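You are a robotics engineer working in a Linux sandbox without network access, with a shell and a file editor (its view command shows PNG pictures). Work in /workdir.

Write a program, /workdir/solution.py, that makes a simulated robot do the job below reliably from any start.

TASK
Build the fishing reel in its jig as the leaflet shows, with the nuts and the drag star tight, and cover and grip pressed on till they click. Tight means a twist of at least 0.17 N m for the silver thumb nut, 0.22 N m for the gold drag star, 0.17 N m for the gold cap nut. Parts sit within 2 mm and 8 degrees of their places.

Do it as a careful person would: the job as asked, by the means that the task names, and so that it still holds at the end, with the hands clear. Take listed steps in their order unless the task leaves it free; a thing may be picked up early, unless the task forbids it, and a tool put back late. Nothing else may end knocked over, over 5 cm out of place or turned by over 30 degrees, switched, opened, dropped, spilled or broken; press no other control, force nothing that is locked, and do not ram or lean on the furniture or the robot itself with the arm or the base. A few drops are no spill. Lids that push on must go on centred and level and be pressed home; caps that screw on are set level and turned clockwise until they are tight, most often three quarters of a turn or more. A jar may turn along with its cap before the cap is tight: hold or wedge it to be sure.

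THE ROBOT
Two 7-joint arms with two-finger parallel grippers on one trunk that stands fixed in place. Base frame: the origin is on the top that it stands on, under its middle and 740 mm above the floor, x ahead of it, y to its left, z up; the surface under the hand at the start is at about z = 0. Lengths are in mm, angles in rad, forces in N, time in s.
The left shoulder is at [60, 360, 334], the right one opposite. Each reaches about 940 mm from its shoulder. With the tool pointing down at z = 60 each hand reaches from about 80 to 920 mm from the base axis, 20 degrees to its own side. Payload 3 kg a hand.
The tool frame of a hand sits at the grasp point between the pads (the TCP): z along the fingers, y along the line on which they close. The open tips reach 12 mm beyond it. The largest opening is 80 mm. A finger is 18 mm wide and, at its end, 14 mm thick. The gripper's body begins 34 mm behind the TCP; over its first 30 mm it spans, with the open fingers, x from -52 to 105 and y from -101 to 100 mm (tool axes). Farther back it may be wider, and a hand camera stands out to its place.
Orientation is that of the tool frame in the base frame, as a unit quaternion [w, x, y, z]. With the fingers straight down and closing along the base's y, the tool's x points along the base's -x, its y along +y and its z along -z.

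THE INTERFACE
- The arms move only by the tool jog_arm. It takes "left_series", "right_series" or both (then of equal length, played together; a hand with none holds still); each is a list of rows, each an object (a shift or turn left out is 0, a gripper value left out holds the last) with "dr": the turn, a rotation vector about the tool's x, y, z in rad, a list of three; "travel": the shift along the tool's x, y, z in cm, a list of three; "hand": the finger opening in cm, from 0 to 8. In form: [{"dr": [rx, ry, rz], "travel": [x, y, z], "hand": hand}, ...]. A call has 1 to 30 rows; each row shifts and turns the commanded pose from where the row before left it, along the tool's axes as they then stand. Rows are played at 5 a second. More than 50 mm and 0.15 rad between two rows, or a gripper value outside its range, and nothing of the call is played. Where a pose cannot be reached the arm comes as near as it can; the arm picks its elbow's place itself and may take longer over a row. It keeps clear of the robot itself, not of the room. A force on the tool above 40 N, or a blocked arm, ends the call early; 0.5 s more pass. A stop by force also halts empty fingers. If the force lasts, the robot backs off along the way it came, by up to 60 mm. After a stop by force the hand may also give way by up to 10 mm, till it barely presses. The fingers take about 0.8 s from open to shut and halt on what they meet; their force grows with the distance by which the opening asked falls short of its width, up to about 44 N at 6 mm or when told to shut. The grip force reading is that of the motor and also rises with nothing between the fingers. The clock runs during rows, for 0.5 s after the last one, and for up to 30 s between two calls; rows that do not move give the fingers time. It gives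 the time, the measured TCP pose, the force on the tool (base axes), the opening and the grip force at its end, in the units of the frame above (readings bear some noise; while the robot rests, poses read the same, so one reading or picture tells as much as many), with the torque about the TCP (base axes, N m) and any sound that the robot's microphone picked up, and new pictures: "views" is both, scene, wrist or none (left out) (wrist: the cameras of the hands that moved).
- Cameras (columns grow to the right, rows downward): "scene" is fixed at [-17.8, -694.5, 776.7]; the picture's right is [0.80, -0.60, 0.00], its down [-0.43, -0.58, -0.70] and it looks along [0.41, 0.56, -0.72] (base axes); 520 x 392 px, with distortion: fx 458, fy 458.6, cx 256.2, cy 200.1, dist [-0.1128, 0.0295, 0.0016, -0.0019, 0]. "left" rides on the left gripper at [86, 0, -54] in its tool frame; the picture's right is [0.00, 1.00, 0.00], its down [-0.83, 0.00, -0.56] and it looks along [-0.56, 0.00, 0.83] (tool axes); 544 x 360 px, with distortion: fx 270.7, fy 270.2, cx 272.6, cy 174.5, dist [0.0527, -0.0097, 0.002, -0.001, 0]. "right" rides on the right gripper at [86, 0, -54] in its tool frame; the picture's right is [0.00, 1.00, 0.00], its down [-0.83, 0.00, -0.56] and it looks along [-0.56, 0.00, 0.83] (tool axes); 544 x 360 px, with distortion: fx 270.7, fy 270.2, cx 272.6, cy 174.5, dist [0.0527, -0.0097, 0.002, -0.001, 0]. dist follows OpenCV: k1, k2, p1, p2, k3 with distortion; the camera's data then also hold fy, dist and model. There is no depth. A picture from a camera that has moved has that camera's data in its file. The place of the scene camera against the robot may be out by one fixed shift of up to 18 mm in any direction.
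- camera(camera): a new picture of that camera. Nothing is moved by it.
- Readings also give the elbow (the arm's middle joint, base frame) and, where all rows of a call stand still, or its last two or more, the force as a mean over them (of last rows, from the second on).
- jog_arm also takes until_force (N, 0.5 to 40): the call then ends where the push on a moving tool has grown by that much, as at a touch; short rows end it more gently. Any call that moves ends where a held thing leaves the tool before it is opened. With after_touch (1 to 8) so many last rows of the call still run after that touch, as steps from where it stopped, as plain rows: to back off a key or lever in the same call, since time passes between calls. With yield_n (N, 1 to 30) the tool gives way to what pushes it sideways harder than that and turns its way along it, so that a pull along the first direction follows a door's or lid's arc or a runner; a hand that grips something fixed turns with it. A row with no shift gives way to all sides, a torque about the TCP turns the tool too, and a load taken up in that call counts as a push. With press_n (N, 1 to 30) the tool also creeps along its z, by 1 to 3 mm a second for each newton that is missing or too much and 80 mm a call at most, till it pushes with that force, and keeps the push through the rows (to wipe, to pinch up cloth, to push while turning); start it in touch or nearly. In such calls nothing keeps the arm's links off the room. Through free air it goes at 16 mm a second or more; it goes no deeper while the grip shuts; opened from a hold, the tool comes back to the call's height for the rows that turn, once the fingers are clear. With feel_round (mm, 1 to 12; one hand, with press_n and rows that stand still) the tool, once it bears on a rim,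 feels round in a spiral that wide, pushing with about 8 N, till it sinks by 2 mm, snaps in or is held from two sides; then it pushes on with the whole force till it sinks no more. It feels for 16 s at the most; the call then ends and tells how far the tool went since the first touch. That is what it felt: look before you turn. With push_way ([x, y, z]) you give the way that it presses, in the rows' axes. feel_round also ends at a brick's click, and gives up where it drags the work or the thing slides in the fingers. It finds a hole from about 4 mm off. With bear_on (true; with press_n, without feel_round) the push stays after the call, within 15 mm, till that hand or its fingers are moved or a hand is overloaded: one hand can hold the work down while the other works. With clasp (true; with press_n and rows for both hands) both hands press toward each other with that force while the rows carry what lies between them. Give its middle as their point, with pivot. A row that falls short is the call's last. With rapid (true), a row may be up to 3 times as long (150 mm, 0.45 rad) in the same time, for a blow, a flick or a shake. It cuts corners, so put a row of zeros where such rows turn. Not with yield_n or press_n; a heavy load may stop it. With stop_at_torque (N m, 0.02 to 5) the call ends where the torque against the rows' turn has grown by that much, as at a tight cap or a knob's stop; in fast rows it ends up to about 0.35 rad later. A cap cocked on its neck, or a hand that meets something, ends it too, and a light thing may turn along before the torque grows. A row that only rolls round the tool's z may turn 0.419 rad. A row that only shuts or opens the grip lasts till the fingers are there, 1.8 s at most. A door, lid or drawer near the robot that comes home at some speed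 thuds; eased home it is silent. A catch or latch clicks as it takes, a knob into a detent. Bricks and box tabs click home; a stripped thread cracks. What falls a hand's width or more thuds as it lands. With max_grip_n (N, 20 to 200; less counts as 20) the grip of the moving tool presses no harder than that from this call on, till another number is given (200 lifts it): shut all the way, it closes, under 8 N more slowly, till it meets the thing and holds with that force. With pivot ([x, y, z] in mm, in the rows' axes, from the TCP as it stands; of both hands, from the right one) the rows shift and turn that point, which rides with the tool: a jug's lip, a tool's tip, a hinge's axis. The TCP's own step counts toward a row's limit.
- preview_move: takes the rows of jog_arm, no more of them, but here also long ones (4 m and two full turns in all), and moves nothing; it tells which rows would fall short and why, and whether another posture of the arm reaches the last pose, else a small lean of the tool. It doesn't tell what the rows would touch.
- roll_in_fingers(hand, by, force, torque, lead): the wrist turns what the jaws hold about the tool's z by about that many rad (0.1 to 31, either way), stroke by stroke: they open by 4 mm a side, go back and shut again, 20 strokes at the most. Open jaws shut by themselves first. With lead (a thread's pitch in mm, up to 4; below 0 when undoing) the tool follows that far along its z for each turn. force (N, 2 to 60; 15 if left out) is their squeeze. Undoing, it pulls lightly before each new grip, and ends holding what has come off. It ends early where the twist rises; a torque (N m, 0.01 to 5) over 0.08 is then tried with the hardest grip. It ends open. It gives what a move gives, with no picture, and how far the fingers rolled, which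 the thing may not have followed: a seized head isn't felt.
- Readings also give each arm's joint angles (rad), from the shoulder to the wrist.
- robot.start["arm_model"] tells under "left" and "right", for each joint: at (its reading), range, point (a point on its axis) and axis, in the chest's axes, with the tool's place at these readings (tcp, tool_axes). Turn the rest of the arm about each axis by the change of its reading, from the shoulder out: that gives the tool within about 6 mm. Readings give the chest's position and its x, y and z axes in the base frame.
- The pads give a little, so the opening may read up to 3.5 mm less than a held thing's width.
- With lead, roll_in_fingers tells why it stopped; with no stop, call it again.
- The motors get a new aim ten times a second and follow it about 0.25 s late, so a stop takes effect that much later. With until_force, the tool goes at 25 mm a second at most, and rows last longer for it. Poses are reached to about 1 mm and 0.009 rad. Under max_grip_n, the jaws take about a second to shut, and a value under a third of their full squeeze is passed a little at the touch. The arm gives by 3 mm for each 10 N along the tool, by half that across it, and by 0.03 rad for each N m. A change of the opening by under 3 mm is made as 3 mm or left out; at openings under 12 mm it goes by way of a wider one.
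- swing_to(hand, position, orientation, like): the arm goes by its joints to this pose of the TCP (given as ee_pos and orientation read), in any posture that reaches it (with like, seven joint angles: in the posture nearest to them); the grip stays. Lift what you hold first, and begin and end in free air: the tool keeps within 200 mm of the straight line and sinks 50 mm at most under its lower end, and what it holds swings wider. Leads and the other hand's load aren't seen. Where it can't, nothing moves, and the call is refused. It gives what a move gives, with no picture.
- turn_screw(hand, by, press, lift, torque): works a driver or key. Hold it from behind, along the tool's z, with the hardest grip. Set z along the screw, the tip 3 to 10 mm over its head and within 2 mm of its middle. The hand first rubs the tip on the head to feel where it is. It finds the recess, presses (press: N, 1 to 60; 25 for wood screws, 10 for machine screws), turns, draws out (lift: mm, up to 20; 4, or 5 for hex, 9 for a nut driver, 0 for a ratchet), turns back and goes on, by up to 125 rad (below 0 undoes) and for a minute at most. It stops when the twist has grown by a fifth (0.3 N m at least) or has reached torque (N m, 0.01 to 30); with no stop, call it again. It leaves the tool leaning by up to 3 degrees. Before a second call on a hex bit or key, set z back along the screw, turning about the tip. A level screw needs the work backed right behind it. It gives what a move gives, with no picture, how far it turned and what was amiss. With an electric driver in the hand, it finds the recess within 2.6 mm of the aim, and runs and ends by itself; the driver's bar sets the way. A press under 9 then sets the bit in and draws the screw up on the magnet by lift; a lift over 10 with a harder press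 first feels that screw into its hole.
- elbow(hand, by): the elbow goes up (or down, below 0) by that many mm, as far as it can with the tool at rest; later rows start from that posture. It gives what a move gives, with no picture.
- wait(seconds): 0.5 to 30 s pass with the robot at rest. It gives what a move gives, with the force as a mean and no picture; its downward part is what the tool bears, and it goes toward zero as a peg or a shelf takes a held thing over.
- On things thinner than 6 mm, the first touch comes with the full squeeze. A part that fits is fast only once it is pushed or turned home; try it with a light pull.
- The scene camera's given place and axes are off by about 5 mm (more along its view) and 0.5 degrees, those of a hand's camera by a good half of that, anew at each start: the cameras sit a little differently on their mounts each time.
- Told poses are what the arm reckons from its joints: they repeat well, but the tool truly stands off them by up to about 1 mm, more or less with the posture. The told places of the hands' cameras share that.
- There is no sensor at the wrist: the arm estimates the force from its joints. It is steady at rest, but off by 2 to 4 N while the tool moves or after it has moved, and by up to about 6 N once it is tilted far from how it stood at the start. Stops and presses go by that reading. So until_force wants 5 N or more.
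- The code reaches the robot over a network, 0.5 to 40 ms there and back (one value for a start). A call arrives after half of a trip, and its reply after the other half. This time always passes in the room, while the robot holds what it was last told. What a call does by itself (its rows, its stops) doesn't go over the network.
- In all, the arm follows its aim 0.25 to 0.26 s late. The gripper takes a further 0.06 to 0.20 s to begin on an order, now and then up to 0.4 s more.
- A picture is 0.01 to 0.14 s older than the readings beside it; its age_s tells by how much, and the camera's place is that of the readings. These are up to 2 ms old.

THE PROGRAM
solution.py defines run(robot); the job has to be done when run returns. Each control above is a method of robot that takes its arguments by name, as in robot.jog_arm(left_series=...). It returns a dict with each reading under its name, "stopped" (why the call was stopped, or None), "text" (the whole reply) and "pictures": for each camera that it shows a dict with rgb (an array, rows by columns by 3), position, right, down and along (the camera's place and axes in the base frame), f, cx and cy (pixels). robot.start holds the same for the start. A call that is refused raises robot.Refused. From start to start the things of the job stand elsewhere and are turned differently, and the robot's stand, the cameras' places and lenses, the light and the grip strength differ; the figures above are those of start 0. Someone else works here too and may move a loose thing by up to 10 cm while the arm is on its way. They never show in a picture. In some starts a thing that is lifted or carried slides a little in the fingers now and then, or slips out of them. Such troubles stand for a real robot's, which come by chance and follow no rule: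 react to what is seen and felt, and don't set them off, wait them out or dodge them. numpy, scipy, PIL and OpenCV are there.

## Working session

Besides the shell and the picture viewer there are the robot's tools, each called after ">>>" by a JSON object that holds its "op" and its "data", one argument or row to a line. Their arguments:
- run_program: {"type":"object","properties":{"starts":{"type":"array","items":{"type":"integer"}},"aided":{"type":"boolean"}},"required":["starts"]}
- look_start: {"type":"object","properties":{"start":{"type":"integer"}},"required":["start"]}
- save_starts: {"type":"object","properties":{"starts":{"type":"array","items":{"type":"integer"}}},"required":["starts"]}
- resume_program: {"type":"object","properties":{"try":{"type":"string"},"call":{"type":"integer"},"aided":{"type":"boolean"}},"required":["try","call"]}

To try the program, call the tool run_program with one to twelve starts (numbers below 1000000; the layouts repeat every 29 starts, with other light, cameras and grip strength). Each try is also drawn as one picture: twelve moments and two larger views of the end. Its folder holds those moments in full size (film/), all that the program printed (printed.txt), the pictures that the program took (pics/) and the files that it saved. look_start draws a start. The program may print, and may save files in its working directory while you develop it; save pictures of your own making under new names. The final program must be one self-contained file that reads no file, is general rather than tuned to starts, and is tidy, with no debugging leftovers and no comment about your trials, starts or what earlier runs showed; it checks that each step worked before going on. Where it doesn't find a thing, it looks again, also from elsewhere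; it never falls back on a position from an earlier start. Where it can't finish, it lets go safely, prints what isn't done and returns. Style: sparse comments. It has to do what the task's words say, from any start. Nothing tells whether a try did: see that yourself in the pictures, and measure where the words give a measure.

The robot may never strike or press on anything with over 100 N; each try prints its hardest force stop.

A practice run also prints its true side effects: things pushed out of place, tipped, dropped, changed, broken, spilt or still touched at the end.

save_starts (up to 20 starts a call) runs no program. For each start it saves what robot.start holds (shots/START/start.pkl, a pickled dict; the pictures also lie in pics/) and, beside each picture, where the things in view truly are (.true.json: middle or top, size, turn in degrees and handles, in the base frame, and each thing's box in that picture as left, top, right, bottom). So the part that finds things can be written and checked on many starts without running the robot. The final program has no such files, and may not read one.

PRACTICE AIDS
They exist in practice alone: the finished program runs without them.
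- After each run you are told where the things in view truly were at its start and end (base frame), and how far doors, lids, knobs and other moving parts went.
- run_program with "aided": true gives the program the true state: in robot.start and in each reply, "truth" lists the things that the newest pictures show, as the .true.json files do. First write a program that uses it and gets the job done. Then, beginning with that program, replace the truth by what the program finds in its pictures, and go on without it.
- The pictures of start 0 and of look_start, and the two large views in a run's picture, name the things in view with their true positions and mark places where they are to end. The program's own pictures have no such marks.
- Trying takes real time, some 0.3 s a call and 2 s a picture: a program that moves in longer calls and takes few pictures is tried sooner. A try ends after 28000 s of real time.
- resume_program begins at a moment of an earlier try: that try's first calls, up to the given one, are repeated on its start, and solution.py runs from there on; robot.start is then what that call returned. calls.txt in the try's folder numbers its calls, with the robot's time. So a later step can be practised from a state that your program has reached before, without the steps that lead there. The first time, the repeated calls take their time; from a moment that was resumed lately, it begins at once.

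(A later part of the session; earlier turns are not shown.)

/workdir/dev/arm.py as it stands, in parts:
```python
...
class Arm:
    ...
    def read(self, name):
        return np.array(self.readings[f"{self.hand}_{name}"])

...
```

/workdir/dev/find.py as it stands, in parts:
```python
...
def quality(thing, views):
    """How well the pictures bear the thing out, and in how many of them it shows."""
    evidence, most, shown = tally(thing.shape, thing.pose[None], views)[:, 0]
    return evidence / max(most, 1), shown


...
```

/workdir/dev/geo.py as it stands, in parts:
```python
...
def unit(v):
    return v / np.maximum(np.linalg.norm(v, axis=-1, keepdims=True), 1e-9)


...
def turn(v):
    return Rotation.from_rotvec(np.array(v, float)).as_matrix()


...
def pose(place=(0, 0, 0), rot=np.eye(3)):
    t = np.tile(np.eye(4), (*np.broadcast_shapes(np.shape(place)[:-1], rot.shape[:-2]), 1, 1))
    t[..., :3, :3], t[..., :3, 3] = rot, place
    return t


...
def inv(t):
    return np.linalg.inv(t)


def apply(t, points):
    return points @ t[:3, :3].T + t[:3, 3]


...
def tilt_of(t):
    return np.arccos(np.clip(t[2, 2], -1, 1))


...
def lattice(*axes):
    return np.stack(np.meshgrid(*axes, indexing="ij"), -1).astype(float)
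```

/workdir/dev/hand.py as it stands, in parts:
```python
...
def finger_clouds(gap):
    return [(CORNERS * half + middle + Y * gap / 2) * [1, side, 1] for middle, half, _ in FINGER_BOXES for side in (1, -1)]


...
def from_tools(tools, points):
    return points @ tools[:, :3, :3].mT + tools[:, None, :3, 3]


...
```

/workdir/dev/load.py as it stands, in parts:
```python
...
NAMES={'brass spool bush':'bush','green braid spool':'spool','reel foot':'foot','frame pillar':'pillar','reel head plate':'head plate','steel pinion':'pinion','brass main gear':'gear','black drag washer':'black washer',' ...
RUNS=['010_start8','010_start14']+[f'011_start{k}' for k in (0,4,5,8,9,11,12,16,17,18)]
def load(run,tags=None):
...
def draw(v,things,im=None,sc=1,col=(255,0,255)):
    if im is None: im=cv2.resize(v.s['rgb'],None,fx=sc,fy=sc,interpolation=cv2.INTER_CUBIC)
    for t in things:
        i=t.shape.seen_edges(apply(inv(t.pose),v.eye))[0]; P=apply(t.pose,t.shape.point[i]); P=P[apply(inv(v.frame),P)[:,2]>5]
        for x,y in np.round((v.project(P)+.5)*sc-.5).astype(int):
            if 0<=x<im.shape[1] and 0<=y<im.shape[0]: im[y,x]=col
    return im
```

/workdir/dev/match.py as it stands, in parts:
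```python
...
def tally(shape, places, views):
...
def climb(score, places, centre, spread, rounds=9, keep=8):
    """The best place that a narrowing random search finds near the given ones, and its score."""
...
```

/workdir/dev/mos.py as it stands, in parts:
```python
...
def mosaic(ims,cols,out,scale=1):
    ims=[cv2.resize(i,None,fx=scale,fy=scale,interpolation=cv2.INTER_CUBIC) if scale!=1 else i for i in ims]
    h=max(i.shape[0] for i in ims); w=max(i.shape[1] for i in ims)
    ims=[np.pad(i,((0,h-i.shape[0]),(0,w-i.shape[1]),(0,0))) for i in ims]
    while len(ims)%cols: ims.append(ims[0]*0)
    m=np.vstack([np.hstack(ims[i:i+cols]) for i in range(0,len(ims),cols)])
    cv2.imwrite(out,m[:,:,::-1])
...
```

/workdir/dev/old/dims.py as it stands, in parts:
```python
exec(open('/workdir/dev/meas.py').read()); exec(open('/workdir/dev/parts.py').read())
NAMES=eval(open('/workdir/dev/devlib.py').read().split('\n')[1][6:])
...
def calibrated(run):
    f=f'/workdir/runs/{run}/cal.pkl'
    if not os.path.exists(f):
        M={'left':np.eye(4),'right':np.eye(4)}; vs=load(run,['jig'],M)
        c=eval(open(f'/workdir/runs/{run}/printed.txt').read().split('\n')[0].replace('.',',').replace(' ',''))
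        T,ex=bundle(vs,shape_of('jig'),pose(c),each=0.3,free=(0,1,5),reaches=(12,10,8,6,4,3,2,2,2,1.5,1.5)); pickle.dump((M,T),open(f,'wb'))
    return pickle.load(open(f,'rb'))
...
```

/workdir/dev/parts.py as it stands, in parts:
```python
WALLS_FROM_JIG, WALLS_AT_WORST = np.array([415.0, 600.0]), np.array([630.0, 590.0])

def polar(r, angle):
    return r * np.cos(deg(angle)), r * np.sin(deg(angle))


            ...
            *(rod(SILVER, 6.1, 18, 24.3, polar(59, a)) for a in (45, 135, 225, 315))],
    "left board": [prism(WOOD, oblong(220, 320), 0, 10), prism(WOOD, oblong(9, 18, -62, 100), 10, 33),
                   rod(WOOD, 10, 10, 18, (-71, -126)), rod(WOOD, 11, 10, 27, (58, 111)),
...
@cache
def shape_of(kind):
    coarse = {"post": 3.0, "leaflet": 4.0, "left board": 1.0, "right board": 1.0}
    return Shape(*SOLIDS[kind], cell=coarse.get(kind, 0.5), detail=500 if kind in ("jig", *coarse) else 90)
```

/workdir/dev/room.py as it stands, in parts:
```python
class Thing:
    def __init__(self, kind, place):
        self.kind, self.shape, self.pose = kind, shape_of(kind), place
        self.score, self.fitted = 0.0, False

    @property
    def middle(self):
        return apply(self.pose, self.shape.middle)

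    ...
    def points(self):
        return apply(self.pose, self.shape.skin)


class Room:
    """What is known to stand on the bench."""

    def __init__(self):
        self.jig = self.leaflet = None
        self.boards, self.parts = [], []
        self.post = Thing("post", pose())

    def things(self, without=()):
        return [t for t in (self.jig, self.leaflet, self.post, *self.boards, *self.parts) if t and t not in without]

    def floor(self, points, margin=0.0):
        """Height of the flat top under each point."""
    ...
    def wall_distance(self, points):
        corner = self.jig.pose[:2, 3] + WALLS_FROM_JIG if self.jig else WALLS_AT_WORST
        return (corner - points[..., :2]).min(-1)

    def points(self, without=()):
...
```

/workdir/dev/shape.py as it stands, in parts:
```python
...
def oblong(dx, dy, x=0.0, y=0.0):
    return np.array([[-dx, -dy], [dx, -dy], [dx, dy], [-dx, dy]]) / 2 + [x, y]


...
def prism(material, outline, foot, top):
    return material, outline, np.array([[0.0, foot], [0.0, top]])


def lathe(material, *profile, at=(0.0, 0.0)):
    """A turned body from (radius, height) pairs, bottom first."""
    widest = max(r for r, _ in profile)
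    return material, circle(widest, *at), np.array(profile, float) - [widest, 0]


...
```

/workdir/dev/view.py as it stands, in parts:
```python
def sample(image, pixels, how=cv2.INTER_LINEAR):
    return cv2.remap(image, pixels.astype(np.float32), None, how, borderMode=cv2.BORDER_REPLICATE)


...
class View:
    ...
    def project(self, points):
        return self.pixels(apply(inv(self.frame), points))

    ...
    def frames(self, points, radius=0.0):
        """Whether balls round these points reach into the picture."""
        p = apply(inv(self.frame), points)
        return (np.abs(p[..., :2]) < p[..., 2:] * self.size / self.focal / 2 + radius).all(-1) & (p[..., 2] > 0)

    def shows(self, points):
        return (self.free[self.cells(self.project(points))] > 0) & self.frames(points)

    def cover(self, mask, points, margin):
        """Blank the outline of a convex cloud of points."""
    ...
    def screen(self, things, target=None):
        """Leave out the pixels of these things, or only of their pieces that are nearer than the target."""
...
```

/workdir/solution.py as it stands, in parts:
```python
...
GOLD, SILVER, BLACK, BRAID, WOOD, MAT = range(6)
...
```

View /tmp/m.png

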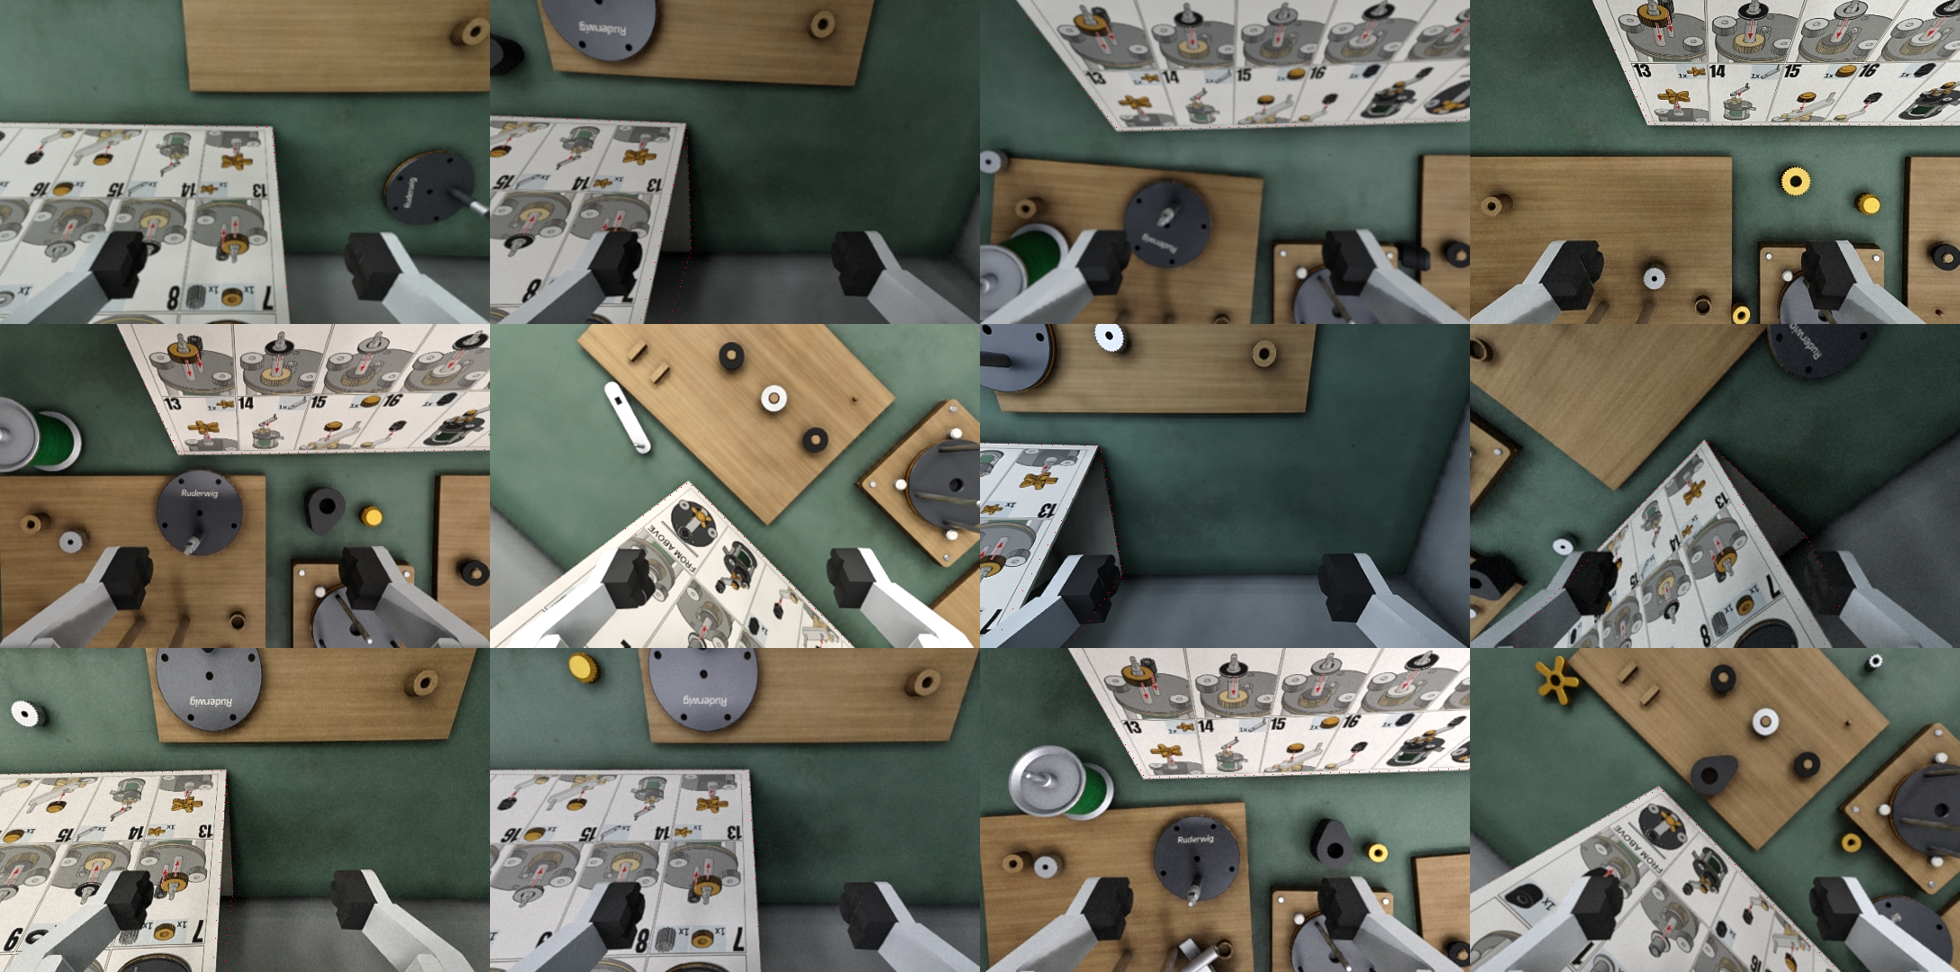

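```bash
cd /workdir/dev; cat > /tmp/t15.py <<'E'
exec(open('/workdir/dev/load.py').read())
F=[(0,-62,100),(0,-71,-126),(0,58,111),(1,70,-82),(1,-76,126),(1,-5,55)]
Zs=[10,14,18,22,26,30,34]; acc={}
for run in RUNS[1:]:
    V,M=load(run,['survey','close','jig']); c=pickle.load(open(f'/workdir/runs/{run}/cal.pkl','rb'))
    for h in M: M[h][:]=c['M'][h]
    for f in F:
        for z in Zs:
            P=apply(c['B'][f[0]],lattice(f[1]+np.arange(32,-32,-.25),f[2]+np.arange(32,-32,-.25),[z])[:,:,0])
            for v in V:
                if v.shows(P[::64,::64]).all() and np.linalg.norm(v.eye-P[128,128])<340 and unit(v.eye-P[128,128])[2]>.7:
                    im=sample(v.rgb.astype(np.float32),v.project(P)); acc.setdefault((f,z),[]).append(np.clip(im/np.median(im)*110,0,255).astype(np.uint8))
ims=[]
for f in F:
    for z in Zs:
        im=np.clip((np.median(acc[f,z],0)-110)*1.8+120,0,255).astype(np.uint8); im[128,::4]=im[::4,128]=255; im[8::40,8::40]=(0,255,255); cv2.putText(im,f'{f} z{z}',(2,12),0,.45,(255,255,255)); ims.append(im)
mosaic(ims,7,'/tmp/m.png')
E
python3 /tmp/t15.py
```

```text
(no output)
```

View /tmp/m.png

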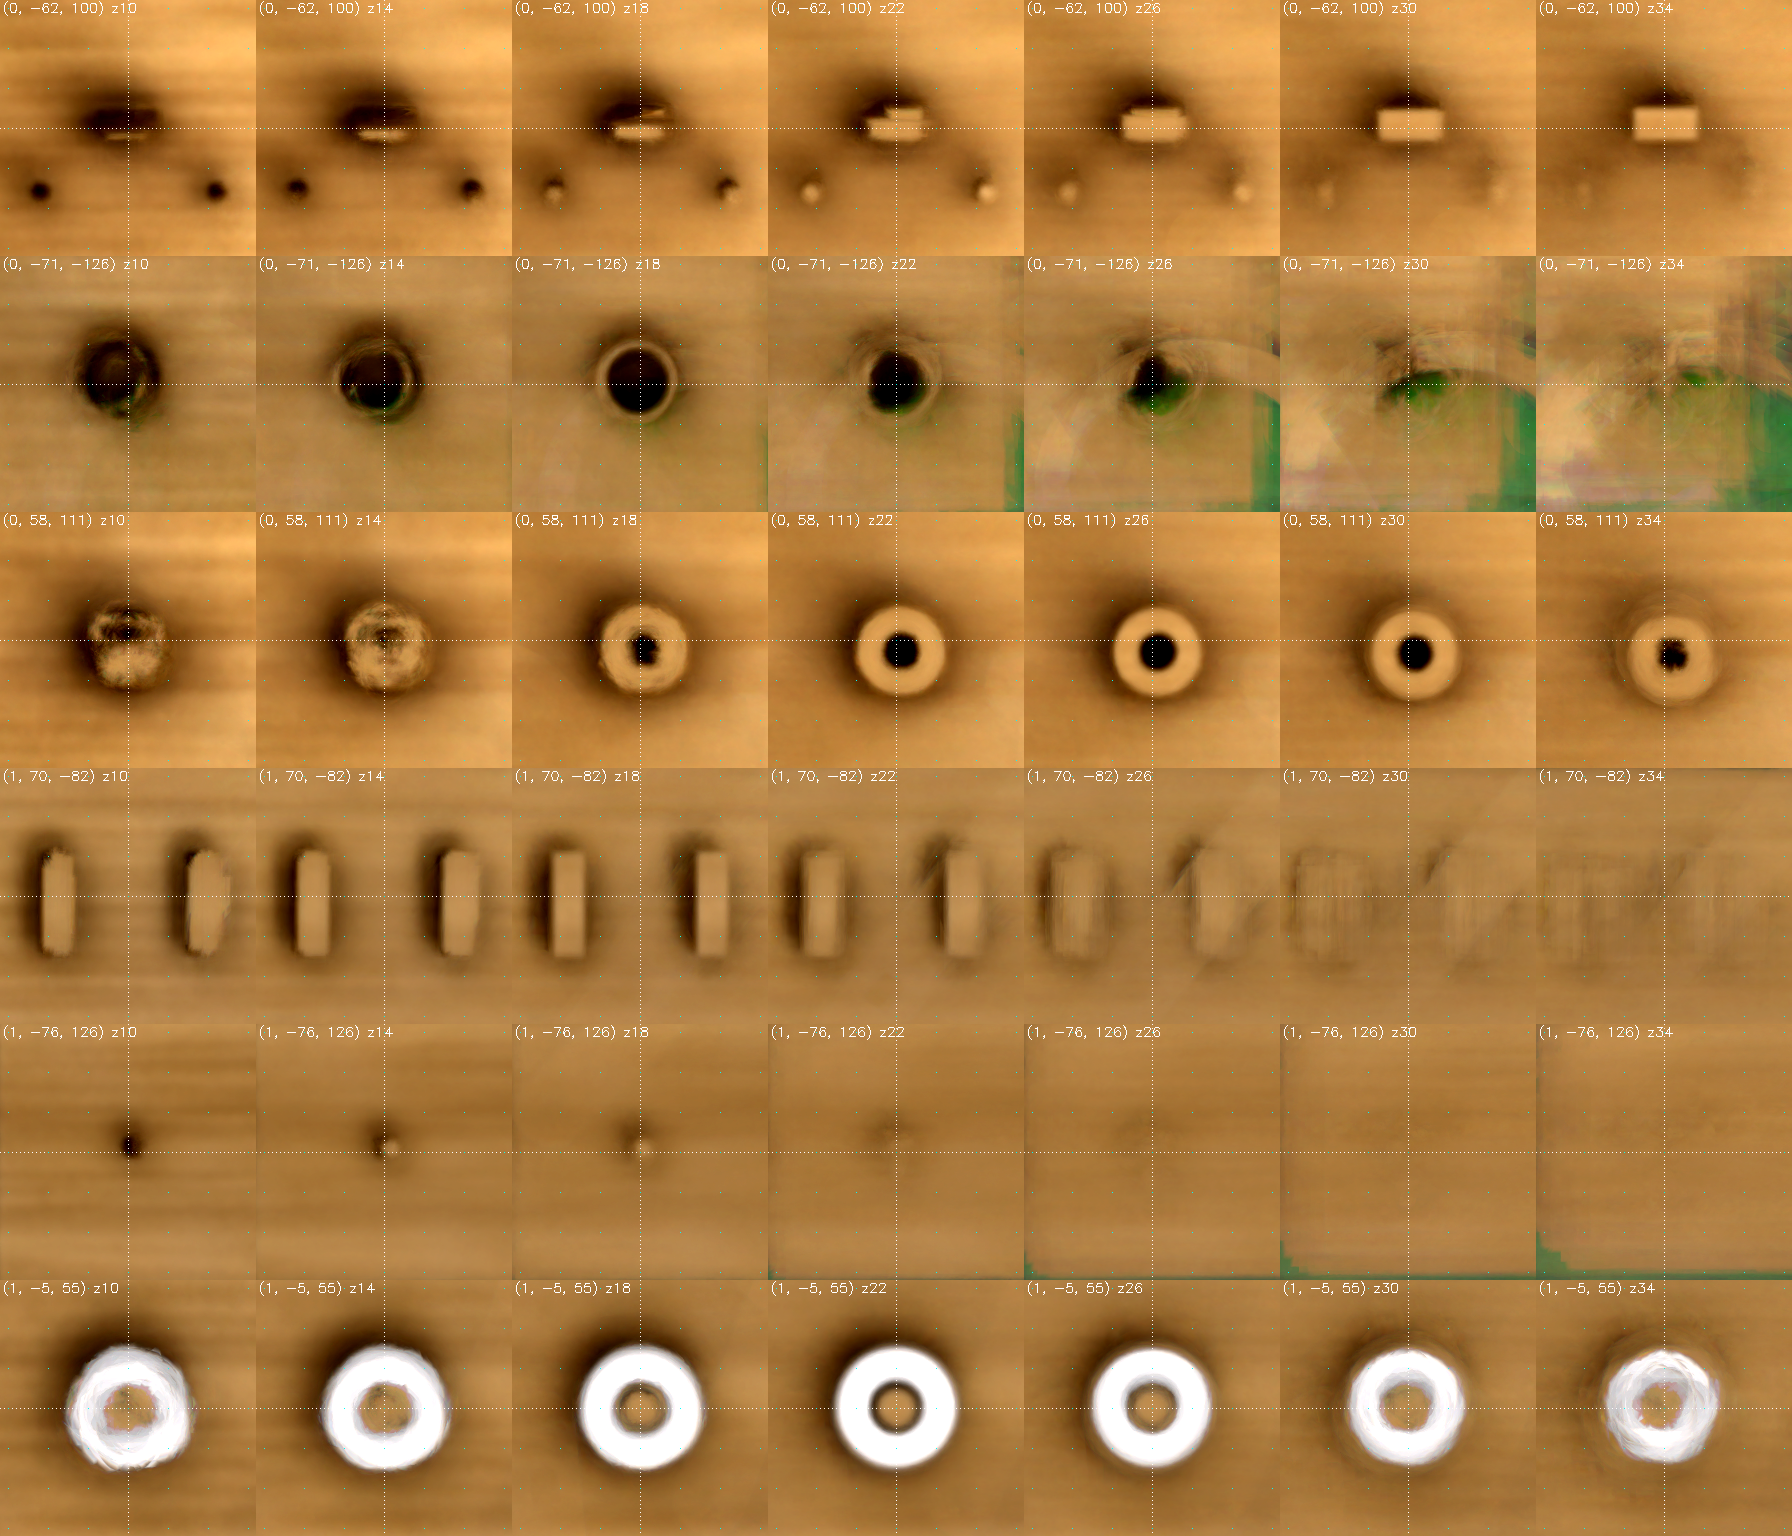

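```bash
cd /workdir/dev; python3 - <<'E'
s=open('parts.py').read()
i=s.index('    "left board"'); j=s.index('    "post"')
s=s[:i]+'''    "left board": [prism(WOOD, oblong(220, 320), 0, 10), prism(WOOD, oblong(8, 16, -61, 100), 10, 33),
                   rod(WOOD, 10, 10, 18, (-70, -125)), rod(WOOD, 11, 10, 24, (55, 110)),
                   *(rod(WOOD, 2.4, 10, 22, at) for at in ((-70, -60), (-70, -5), (-78, 78), (-78, 122)))],
    "right board": [prism(WOOD, oblong(220, 320), 0, 10), *(prism(WOOD, oblong(26, 8, 68, y), 10, 18) for y in (-100, -64)),
                    *(lathe(WOOD, (10, 10), (10, 18), (4.5, 18), (4.5, 22), at=(-5, y)) for y in (125, 55, -15)),
                    rod(WOOD, 2.5, 10, 15, (-75, 125))],
'''+s[j:]
s=s.replace('''

@cache
def shape_of''','''
LARGE = ["spool", "head plate", "foot", "crank", "cover", "star"]
SMALL = ["bush", "gear", "cap", "pillar", "pillar", "nut", "nut", "pinion", "steel washer", "sleeve",
         "black washer", "black washer", "grip"]


@cache
def shape_of''')
open('parts.py','w').write(s)
E
cat >> find.py <<'E'


def guesses(shape, views, room, count):
    """Random resting places that put a point of the body on a pixel of its material."""
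    rests = np.vstack([shape.rests, -Z])
    downs = rests[RANDOM.integers(len(rests), size=count)]
    downs[:count // 2] = -Z
    stood = unit(np.cross(downs, -Z) + 1e-6 * X) * np.arccos(-downs[:, 2:])
    leans = RANDOM.normal(size=(count, 3)) * [0.25, 0.25, 0] * RANDOM.integers(2, size=(count, 1))
    rots = turn(leans) @ turn(RANDOM.uniform(0, 7, (count, 1)) * Z) @ turn(stood)
    picks = RANDOM.integers(len(shape.skin), size=(count, 4))
    picks = picks[np.arange(count), (shape.skin_normal[picks] @ rots[:, 2, :, None]).argmax(1)[:, 0]]
    spots, lowest = (rots @ shape.skin[picks, :, None])[..., 0], (rots[:, 2] @ shape.corners.T).min(1)
    places = []
    for material in np.unique(shape.skin_material):
        found = [np.argwhere((view.evidence[..., 2 * material] > 20) & (view.free > 0)) for view in views]
        owner, pixels = np.repeat(np.arange(len(views)), [len(f) for f in found]), np.vstack(found)[:, ::-1]
        ours = np.flatnonzero(shape.skin_material[picks] == material)
        drawn = RANDOM.integers(max(len(pixels), 1), size=len(ours))
        for k in np.unique(owner[drawn] if len(pixels) else []):
            which, eye, rays = ours[owner[drawn] == k], views[k].eye, views[k].rays(pixels[drawn[owner[drawn] == k]])
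            height = points = spots[which, 2] - lowest[which]
            for _ in range(2):
                points = eye + rays * ((height - eye[2]) / np.minimum(rays[:, 2], -0.1))[:, None]
                height = spots[which, 2] - lowest[which] + room.floor(points) + RANDOM.exponential(2, len(which))
            places.append(pose(points - spots[which], rots[which])[room.on_bench(points)])
    return np.vstack(places + [np.zeros((0, 4, 4))])


def merit(shape, places, views, room):
    """The pictures' evidence for each place, less a share where the body would float, sink or lean."""
    corners = from_tools(places, shape.corners[::max(1, len(shape.corners) // 30)])
    gap = (corners[..., 2] - room.floor(corners, -3)).min(1)
    doubt = 0.03 * np.maximum(-gap - 1.5, 0) + 0.015 * np.maximum(gap - 9, 0) + 0.04 * np.minimum(tilt_of(places), 1.5)
    evidence, most, shown = tally(shape, places, views)
    return (evidence - doubt * most) / (shown + 0.7)


def candidates(kind, views, room, number, near=None):
    shape, found = shape_of(kind), []
    places = guesses(shape, views, room, 4000)
    middles = from_tools(places, shape.middle[None])[:, 0]
    scores = merit(shape, places, views, room)
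    for _ in range(number):
        if not len(scores) or scores.max() == -np.inf:
            break
        close = np.linalg.norm(middles - middles[scores.argmax()], axis=1) < max(16, 0.7 * shape.radius)
        own = [view for view in views if view.frames(middles[scores.argmax()], shape.radius)]
        spread = np.repeat([2 + shape.radius / 12, 0.25], 3)
        best = [climb(lambda p: merit(shape, p, own, room), places[close & group], shape.middle, spread, 12)
                for group in (tilt_of(places) < 0.8, tilt_of(places) >= 0.8) if (close & group).any()]
        place, score = max(best, key=lambda b: b[1])
        found.append(Thing(kind, place, score))
        scores[close] = -np.inf
    return found


def find_parts(kinds, views, room):
    """The likeliest place for each of these parts, among what the pictures show and nothing known explains."""
    for view in views:
        view.screen(room.things())
    found = [thing for kind in set(kinds) for thing in candidates(kind, views, room, 3 if kind in LARGE else 7)]
    found, sites = sorted(found, key=lambda t: -t.score), []
    table = np.zeros((len(kinds), len(found) + len(kinds)))
    picks = {}
    for thing in found:
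        site = next((i for i, other in enumerate(sites) if thing.meets(other)), len(sites))
        sites += [thing] * (site == len(sites))
        for row in np.flatnonzero(np.array(kinds) == thing.kind):
            if thing.score > table[row, site]:
                table[row, site], picks[row, site] = thing.score, thing
    return [picks[pair] for pair in zip(*linear_sum_assignment(-table)) if pair in picks]
E
python3 - <<'E'
s=open('/workdir/dev/geo.py').read()
s=s.replace("t[2, 2], -1","t[..., 2, 2], -1")
open('/workdir/dev/geo.py','w').write(s)
s=open('/workdir/dev/room.py').read()
s=s.replace('''    def __init__(self, kind, place):
        self.kind, self.shape, self.pose = kind, shape_of(kind), place
        self.score, self.fitted = 0.0, False
''','''    def __init__(self, kind, place, score=0.0):
        self.kind, self.shape, self.pose, self.score = kind, shape_of(kind), place, score
        self.fitted = False
''')
s=s.replace('''        return apply(self.pose, self.shape.skin)
''','''        return apply(self.pose, self.shape.skin)

    def meets(self, other):
        """Whether a good part of either body lies within the other's outline."""
        return any((apply(inv(b.pose), a.points[::5]) @ b.shape.facets[:, :3].T + b.shape.facets[:, 3] < 3).all(1).mean() > 0.3
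                   for a, b in ((self, other), (other, self)) if np.linalg.norm(a.middle - b.middle) < 90)
''')
s=s.replace('''        self.post = Thing("post", pose())
''','''        self.post = Thing("post", pose())
        self.mat = np.array([[0.0, -500], [630, 590]])
''')
s=s.replace('''        corner = self.jig.pose[:2, 3] + WALLS_FROM_JIG if self.jig else WALLS_AT_WORST
        return (corner - points[..., :2]).min(-1)
''','''        return (self.mat[1] - points[..., :2]).min(-1)

    def on_bench(self, points):
        return ((points[..., :2] > self.mat[0]) & (points[..., :2] < self.mat[1])).all(-1)
''')
open('/workdir/dev/room.py','w').write(s)
s=open('/workdir/dev/parts.py').read()
s=s[s.index('def polar'):]
open('/workdir/dev/parts.py','w').write(s)
E
cat >> load.py <<'E'
def scene(run,tags):
    V,M=load(run,tags); c=pickle.load(open(f'/workdir/runs/{run}/cal.pkl','rb'))
    for h in M: M[h][:]=c['M'][h]
    room=Room(); room.jig=Thing('jig',c['jig']); room.leaflet=Thing('leaflet',c['lf']); room.boards=[Thing(k,p) for k,p in zip(('left board','right board'),c['B'])]
    y=c['jig'][1,3]; room.mat=np.array([[0,y-600],[700,y+600]])
    for v in V:
        for a,b in (((700,-900),(700,y+600)),((-200,y+600),(700,y+600)),((-200,y-600),(700,y-600))):
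            for p,q in zip(np.linspace(a,b,12)[:-1],np.linspace(a,b,12)[1:]):
                o=np.array([0,-400,0.]) if a[1]==y-600 and b[1]==a[1] else Z*280
                v.cover(v.bare,np.array([[*p,0],[*q,0],[*p,0]+o,[*q,0]+o]),1)
    return V,room
def truth_of(V): return list({(t['name'],tuple(t['centre'])):t for v in V for t in v.s['truth'] or [] if t['name'] in NAMES}.values())
E
cat > /tmp/t16.py <<'E'
exec(open('/workdir/dev/load.py').read())
np.set_printoptions(suppress=True,legacy='1.25')
for run in [RUNS[int(a)] for a in sys.argv[1:]]:
    t0=time.time(); V,room=scene(run,['survey']); T=truth_of(V); ims=[]
    for kinds in (LARGE,SMALL): room.parts+=find_parts(kinds,V,room)
    print(run,len(room.parts),round(time.time()-t0))
    for p in room.parts:
        for v in V: v.screen(room.things([p]),p.middle)
        own=[v for v in V if v.shows(p.middle)]
        c=[t for t in T if NAMES[t['name']]==p.kind]; t=min(c,key=lambda t:np.linalg.norm(p.middle-t['centre'])) if c else None
        q=quality(p,own); bad=t and (np.linalg.norm(p.middle-t['centre'])>3.5 or abs(np.degrees(tilt_of(p.pose))-t['tilt'])>10)
        if bad or q[0]<.45 or '-v' in os.environ.get('O',''): print('  ','BAD' if bad else '   ',p.kind,p.middle.round(),round(p.score),np.round(q,2),'tilt',round(np.degrees(tilt_of(p.pose))),t and ((p.middle-t['centre']).round(1),t['tilt']))
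        for v in own[:2]:
            im=draw(v,[p],sc=2); x,y=(v.project(p.middle)*2).astype(int); im=np.pad(im,((70,70),(70,70),(0,0)))[y:y+140,x:x+140].copy(); cv2.putText(im,p.kind,(2,12),0,.45,(255,255,0)); ims.append(im)
    mosaic(ims,13,f'/tmp/f_{run}.png')
E
export OMP_NUM_THREADS=1 OPENBLAS_NUM_THREADS=1; O=-v python3 /tmp/t16.py 1 & O=-v python3 /tmp/t16.py 5 > /tmp/b.txt; wait; cat /tmp/b.txt
```

```text
010_start14 17 43
       spool [183. 504.  47.] 4497 [0.81 4.  ] tilt 1 (array([-0.8, -0. ,  0.6]), 0)
       head plate [382. 260.  51.] 5564 [0.72 4.75] tilt 4 (array([1. , 0.6, 2.7]), 0)
   BAD crank [ 356. -364.   18.] 1573 [0.78 4.65] tilt 11 (array([-2. , -1.7,  3.5]), 0)
   BAD star [174. -97.   7.] 1396 [0.76 5.38] tilt 2 (array([1.4, 3.9, 1.3]), 0)
       bush [450.  37.   8.] 539 [0.78 5.95] tilt 3 (array([-0.1,  0. ,  0.2]), 0)
       gear [  53. -233.    6.] 593 [0.54 3.19] tilt 1 (array([-0.9,  0.6,  1.2]), 0)
       cap [ 476. -315.   13.] 500 [0.71 6.  ] tilt 19 None
   BAD pillar [117. 160.  18.] 685 [0.81 4.  ] tilt 85 (array([-147.8, -141.8,  -23.8]), 0)
   BAD pillar [121. 167.  12.] 528 [0. 0.] tilt 101 (array([-143.9, -135. ,  -30.4]), 0)
       nut [326. 541.   8.] 608 [0.87 7.45] tilt 7 (array([0.3, 0.3, 1.2]), 0)
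       nut [293. 189.  10.] 514 [0.75 7.53] tilt 17 (array([-0.8, -0.5,  1.4]), 22)
       pinion [410.  51.   7.] 215 [0.67 6.51] tilt 3 (array([-0.2, -0.1,  0.7]), 0)
       steel washer [ 355. -126.   20.] 648 [0.87 4.  ] tilt 4 (array([-0.4, -0.4,  0.2]), 0)
       sleeve [ 413. -182.   21.] 721 [0.72 4.91] tilt 2 (array([-0.9, -0.5,  1.7]), 0)
   BAD black washer [423. 126.  -0.] 389 [0. 0.] tilt 0 (array([ 67.9, 182.2, -19.2]), 0)
   BAD black washer [ 280. -368.   10.] 499 [0.57 3.  ] tilt 3 (array([ -74.8, -172. ,   -8.7]), 0)
       grip [423. 127.  26.] 523 [0.55 4.73] tilt 23 None
011_start8 18 42
       spool [362. 500.  46.] 4873 [0.78 5.46] tilt 11 (array([ 0.2,  0.1, -0.6]), 11)
       head plate [588. 449.  38.] 6081 [0.8  3.28] tilt 2 (array([ 2.1,  2.7, -0.4]), 0)
   BAD foot [   8. -437.   49.] 906 [0. 0.] tilt 127 (array([-270. , -645.8,   26.1]), 90)
       crank [ 499. -280.   16.] 1731 [0.84 4.56] tilt 3 (array([-0.2,  0.3,  1.3]), 0)
       star [ 190. -220.    7.] 1368 [0.75 5.32] tilt 1 None
       bush [230. 253.  11.] 276 [0.48 6.96] tilt 94 (array([ 0.5,  0.7, -0.1]), 90)
       gear [ 76. -37.   5.] 657 [0.6  2.86] tilt 4 (array([0.6, 0.3, 0.3]), 0)
       cap [ 305. -304.   18.] 586 [0.85 4.59] tilt 4 None
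   BAD pillar [ -2. 440.  30.] 471 [1.02 0.74] tilt 41 (array([-285.5,  130.1,  -11.9]), 0)
   BAD pillar [266. 209.  14.] 573 [0.62 5.22] tilt 92 (array([-16.9, -46.4, -27.5]), 0)
       nut [294. 378.  18.] 580 [0.81 6.78] tilt 1 (array([0. , 0.1, 1.3]), 0)
       nut [222. 399.   8.] 589 [0.82 8.02] tilt 7 (array([-0.5, -0.8,  0.7]), 0)
   BAD pinion [318. 209.  15.] 152 [0.62 6.  ] tilt 87 (array([-12.3, 551. ,  -1.4]), 0)
       steel washer [ 359. -169.   20.] 650 [0.83 6.7 ] tilt 2 (array([-0.3, -0.5,  0.3]), 0)
       sleeve [ 214. -389.   11.] 772 [0.79 5.95] tilt 1 (array([-0.1,  0. ,  1.7]), 0)
   BAD black washer [  60. -440.    5.] 303 [0. 0.] tilt 14 (array([-298.7, -202.1,  -13.8]), 0)
   BAD black washer [128.  56.  10.] 462 [0.52 3.69] tilt 7 (array([-229.9,  154. ,   -8.9]), 0)
       grip [ 107. -225.   16.] 590 [0.68 3.32] tilt 0 None
```

```bash
cd /workdir/dev; cat > /tmp/t17.py <<'E'
exec(open('/workdir/dev/load.py').read())
ims=[]
for run in (RUNS[1],RUNS[5],RUNS[6]):
    V,room=scene(run,['survey'])
    for v in V: v.screen(room.things())
    for P in (apply(room.boards[1].pose,np.array([-5,55,20.])),np.array([100,56,0]),np.array([60,-440,0])):
        v=min((v for v in V if v.frames(P,-30)),key=lambda v:np.linalg.norm(v.eye-P),default=V[0]); e=np.maximum(v.evidence,0)/100
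        c=e[...,0,None]*[255,200,0]+e[...,2,None]*[255,255,255]+e[...,4,None]*[60,60,255]+e[...,6,None]*[0,255,0]+e[...,8,None]*[90,50,20]
        c[v.free==0]=c[v.free==0]*.3+[90,0,0]
        ims+=[v.s['rgb'],np.clip(c,0,255).astype(np.uint8)]
mosaic(ims,4,'/tmp/m.png',.9)
E
python3 /tmp/t17.py
```

```text
(no output)
```

View /tmp/m.png

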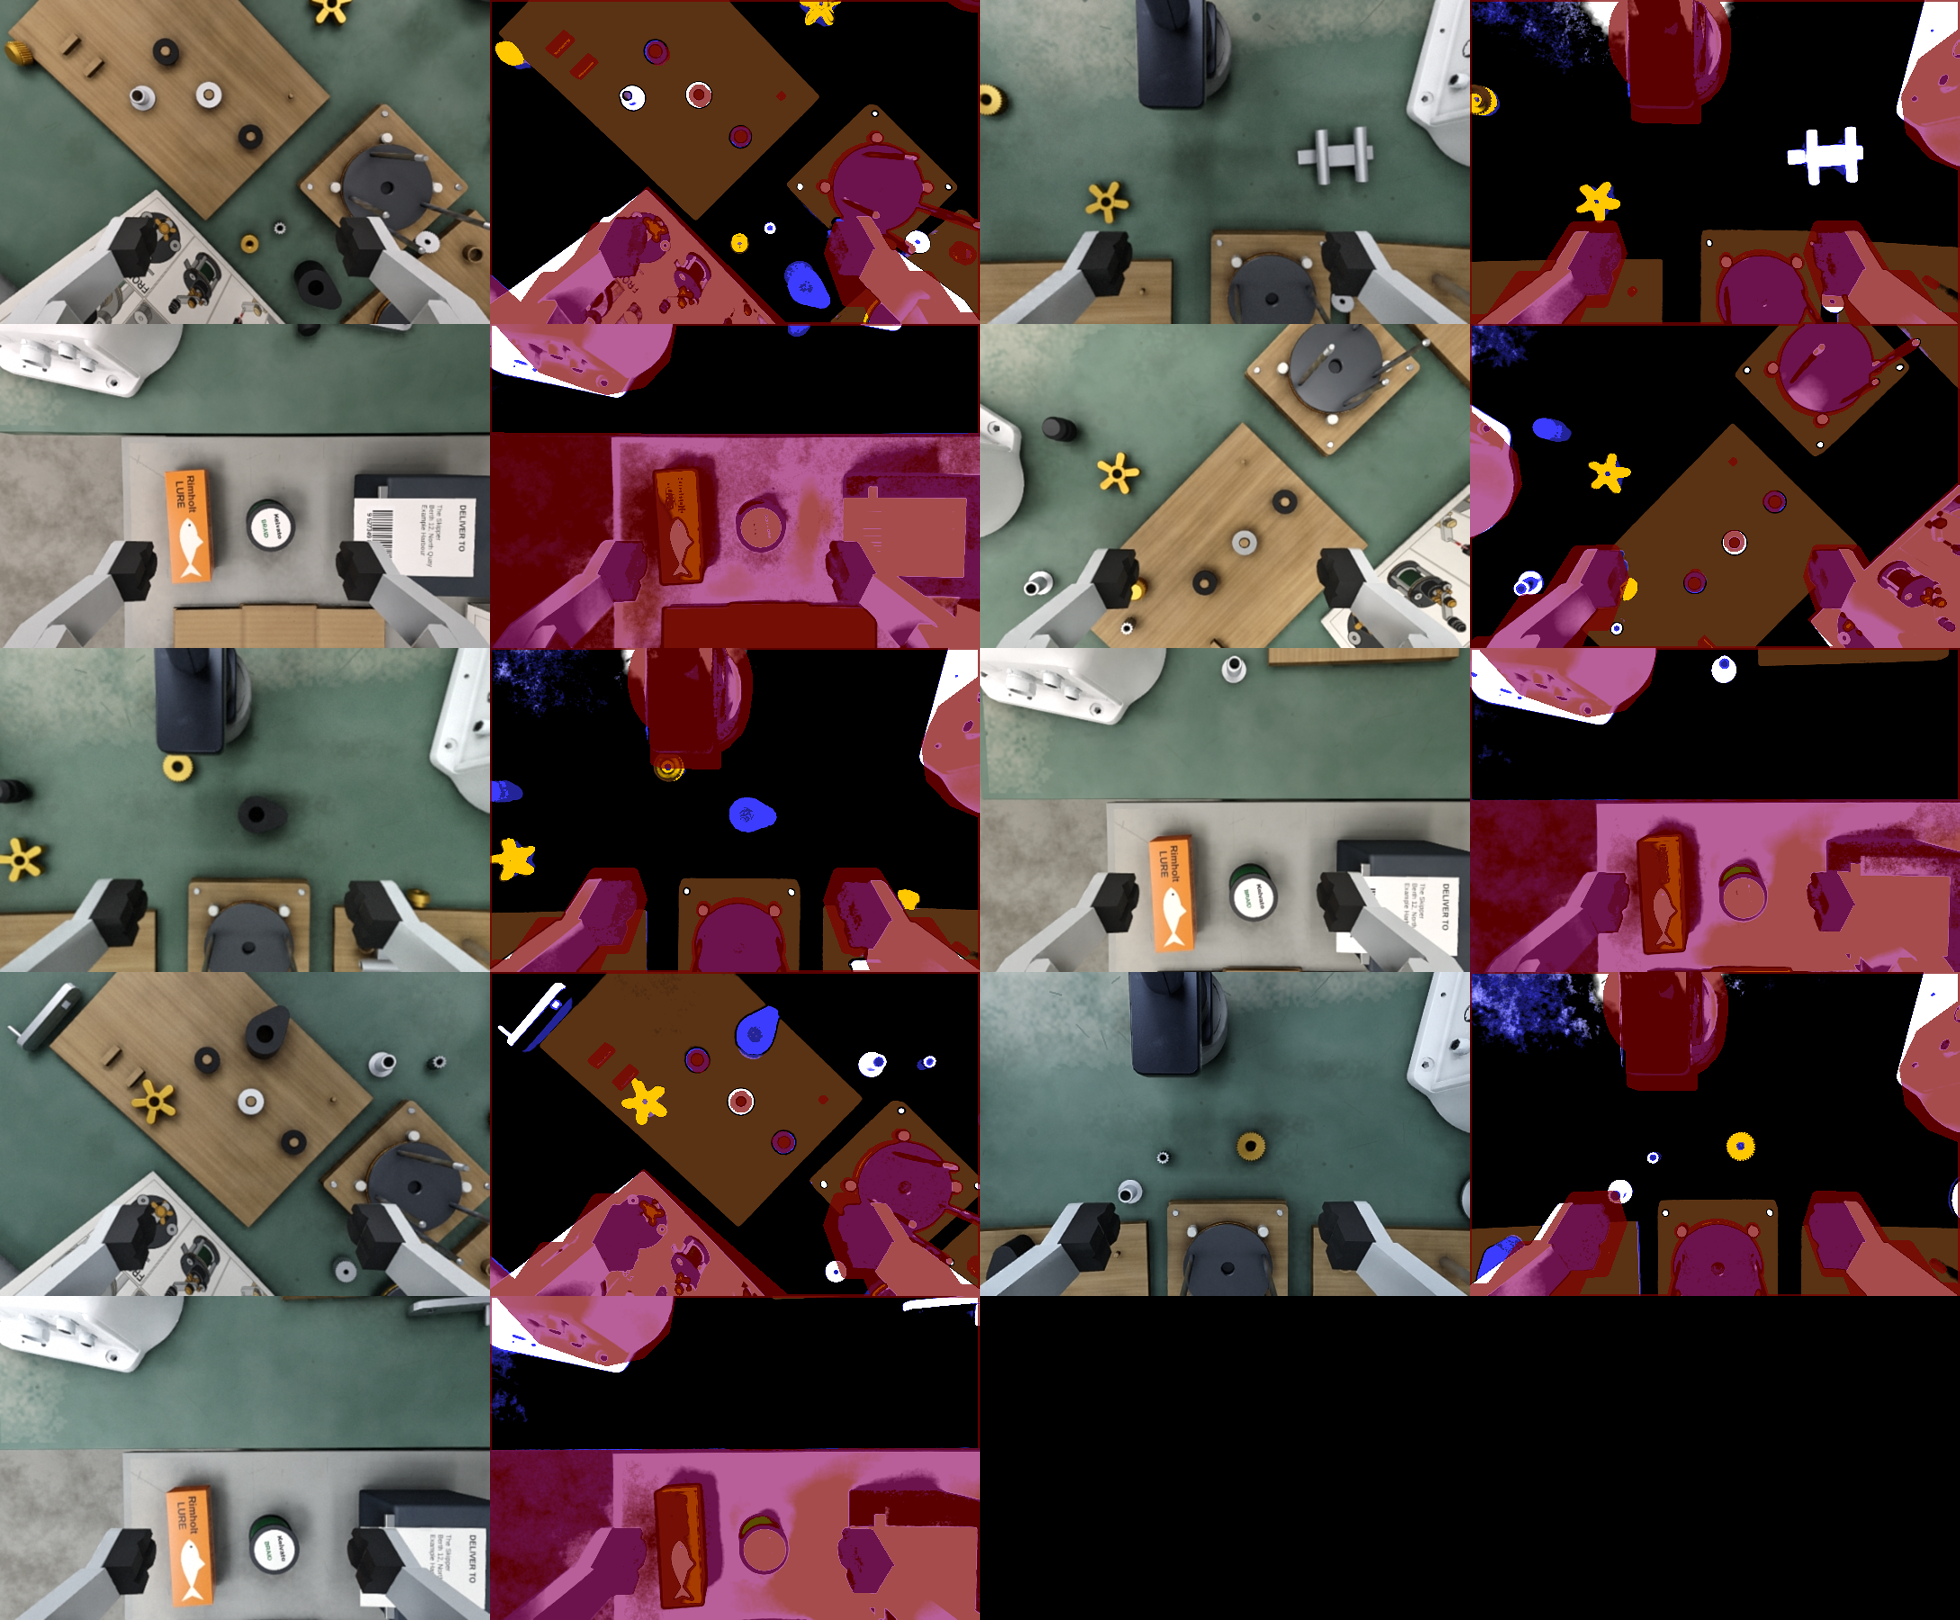

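```bash
cd /workdir/dev; cat > /tmp/t15.py <<'E'
exec(open('/workdir/dev/load.py').read())
F=[(20,0),(40,360),(40,-360)]
Zs=[0,15,35,55,75,95]; acc={}
for run in RUNS[1:]:
    V,M=load(run,['survey','close','high']); c=pickle.load(open(f'/workdir/runs/{run}/cal.pkl','rb'))
    for h in M: M[h][:]=c['M'][h]
    for v in V:
        v.free=v.bare*0+1; v.free[[0,-1]]=0; v.free[:,[0,-1]]=0
        for cl in finger_clouds(80): v.cover(v.free,apply(v.tool,cl),4)
    for f in F:
        for z in Zs:
            P=lattice(f[0]+np.arange(120,-120,-.8),f[1]+np.arange(120,-120,-.8),[z])[:,:,0]
            for v in V:
                if v.shows(P[::30,::30]).mean()>.2 and unit(v.eye-P[150,150])[2]>.6:
                    im=sample(v.rgb.astype(np.float32),v.project(P)); im[~v.shows(P)]=np.nan; acc.setdefault((f,z),[]).append(im.astype(np.float16))
ims=[]
for f in F:
    for z in Zs:
        im=np.nan_to_num(np.nanmedian(np.array(acc[f,z][:90],np.float32),0)).astype(np.uint8); im[150,::4]=im[::4,150]=(255,0,0); im[::25,::25]=im[1::25,::25]=(255,0,255); cv2.putText(im,f'{f} z{z}',(2,12),0,.45,(255,255,0)); ims.append(im)
mosaic(ims,6,'/tmp/m.png')
E
python3 /tmp/t15.py 2>&1 | tail -3
```

```text
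/tmp/t15.py:19: RuntimeWarning: All-NaN slice encountered
  im=np.nan_to_num(np.nanmedian(np.array(acc[f,z][:90],np.float32),0)).astype(np.uint8); im[150,::4]=im[::4,150]=(255,0,0); im[::25,::25]=im[1::25,::25]=(255,0,255); cv2.putText(im,f'{f} z{z}',(2,12),0,.45,(255,255,0)); ims.append(im)
```

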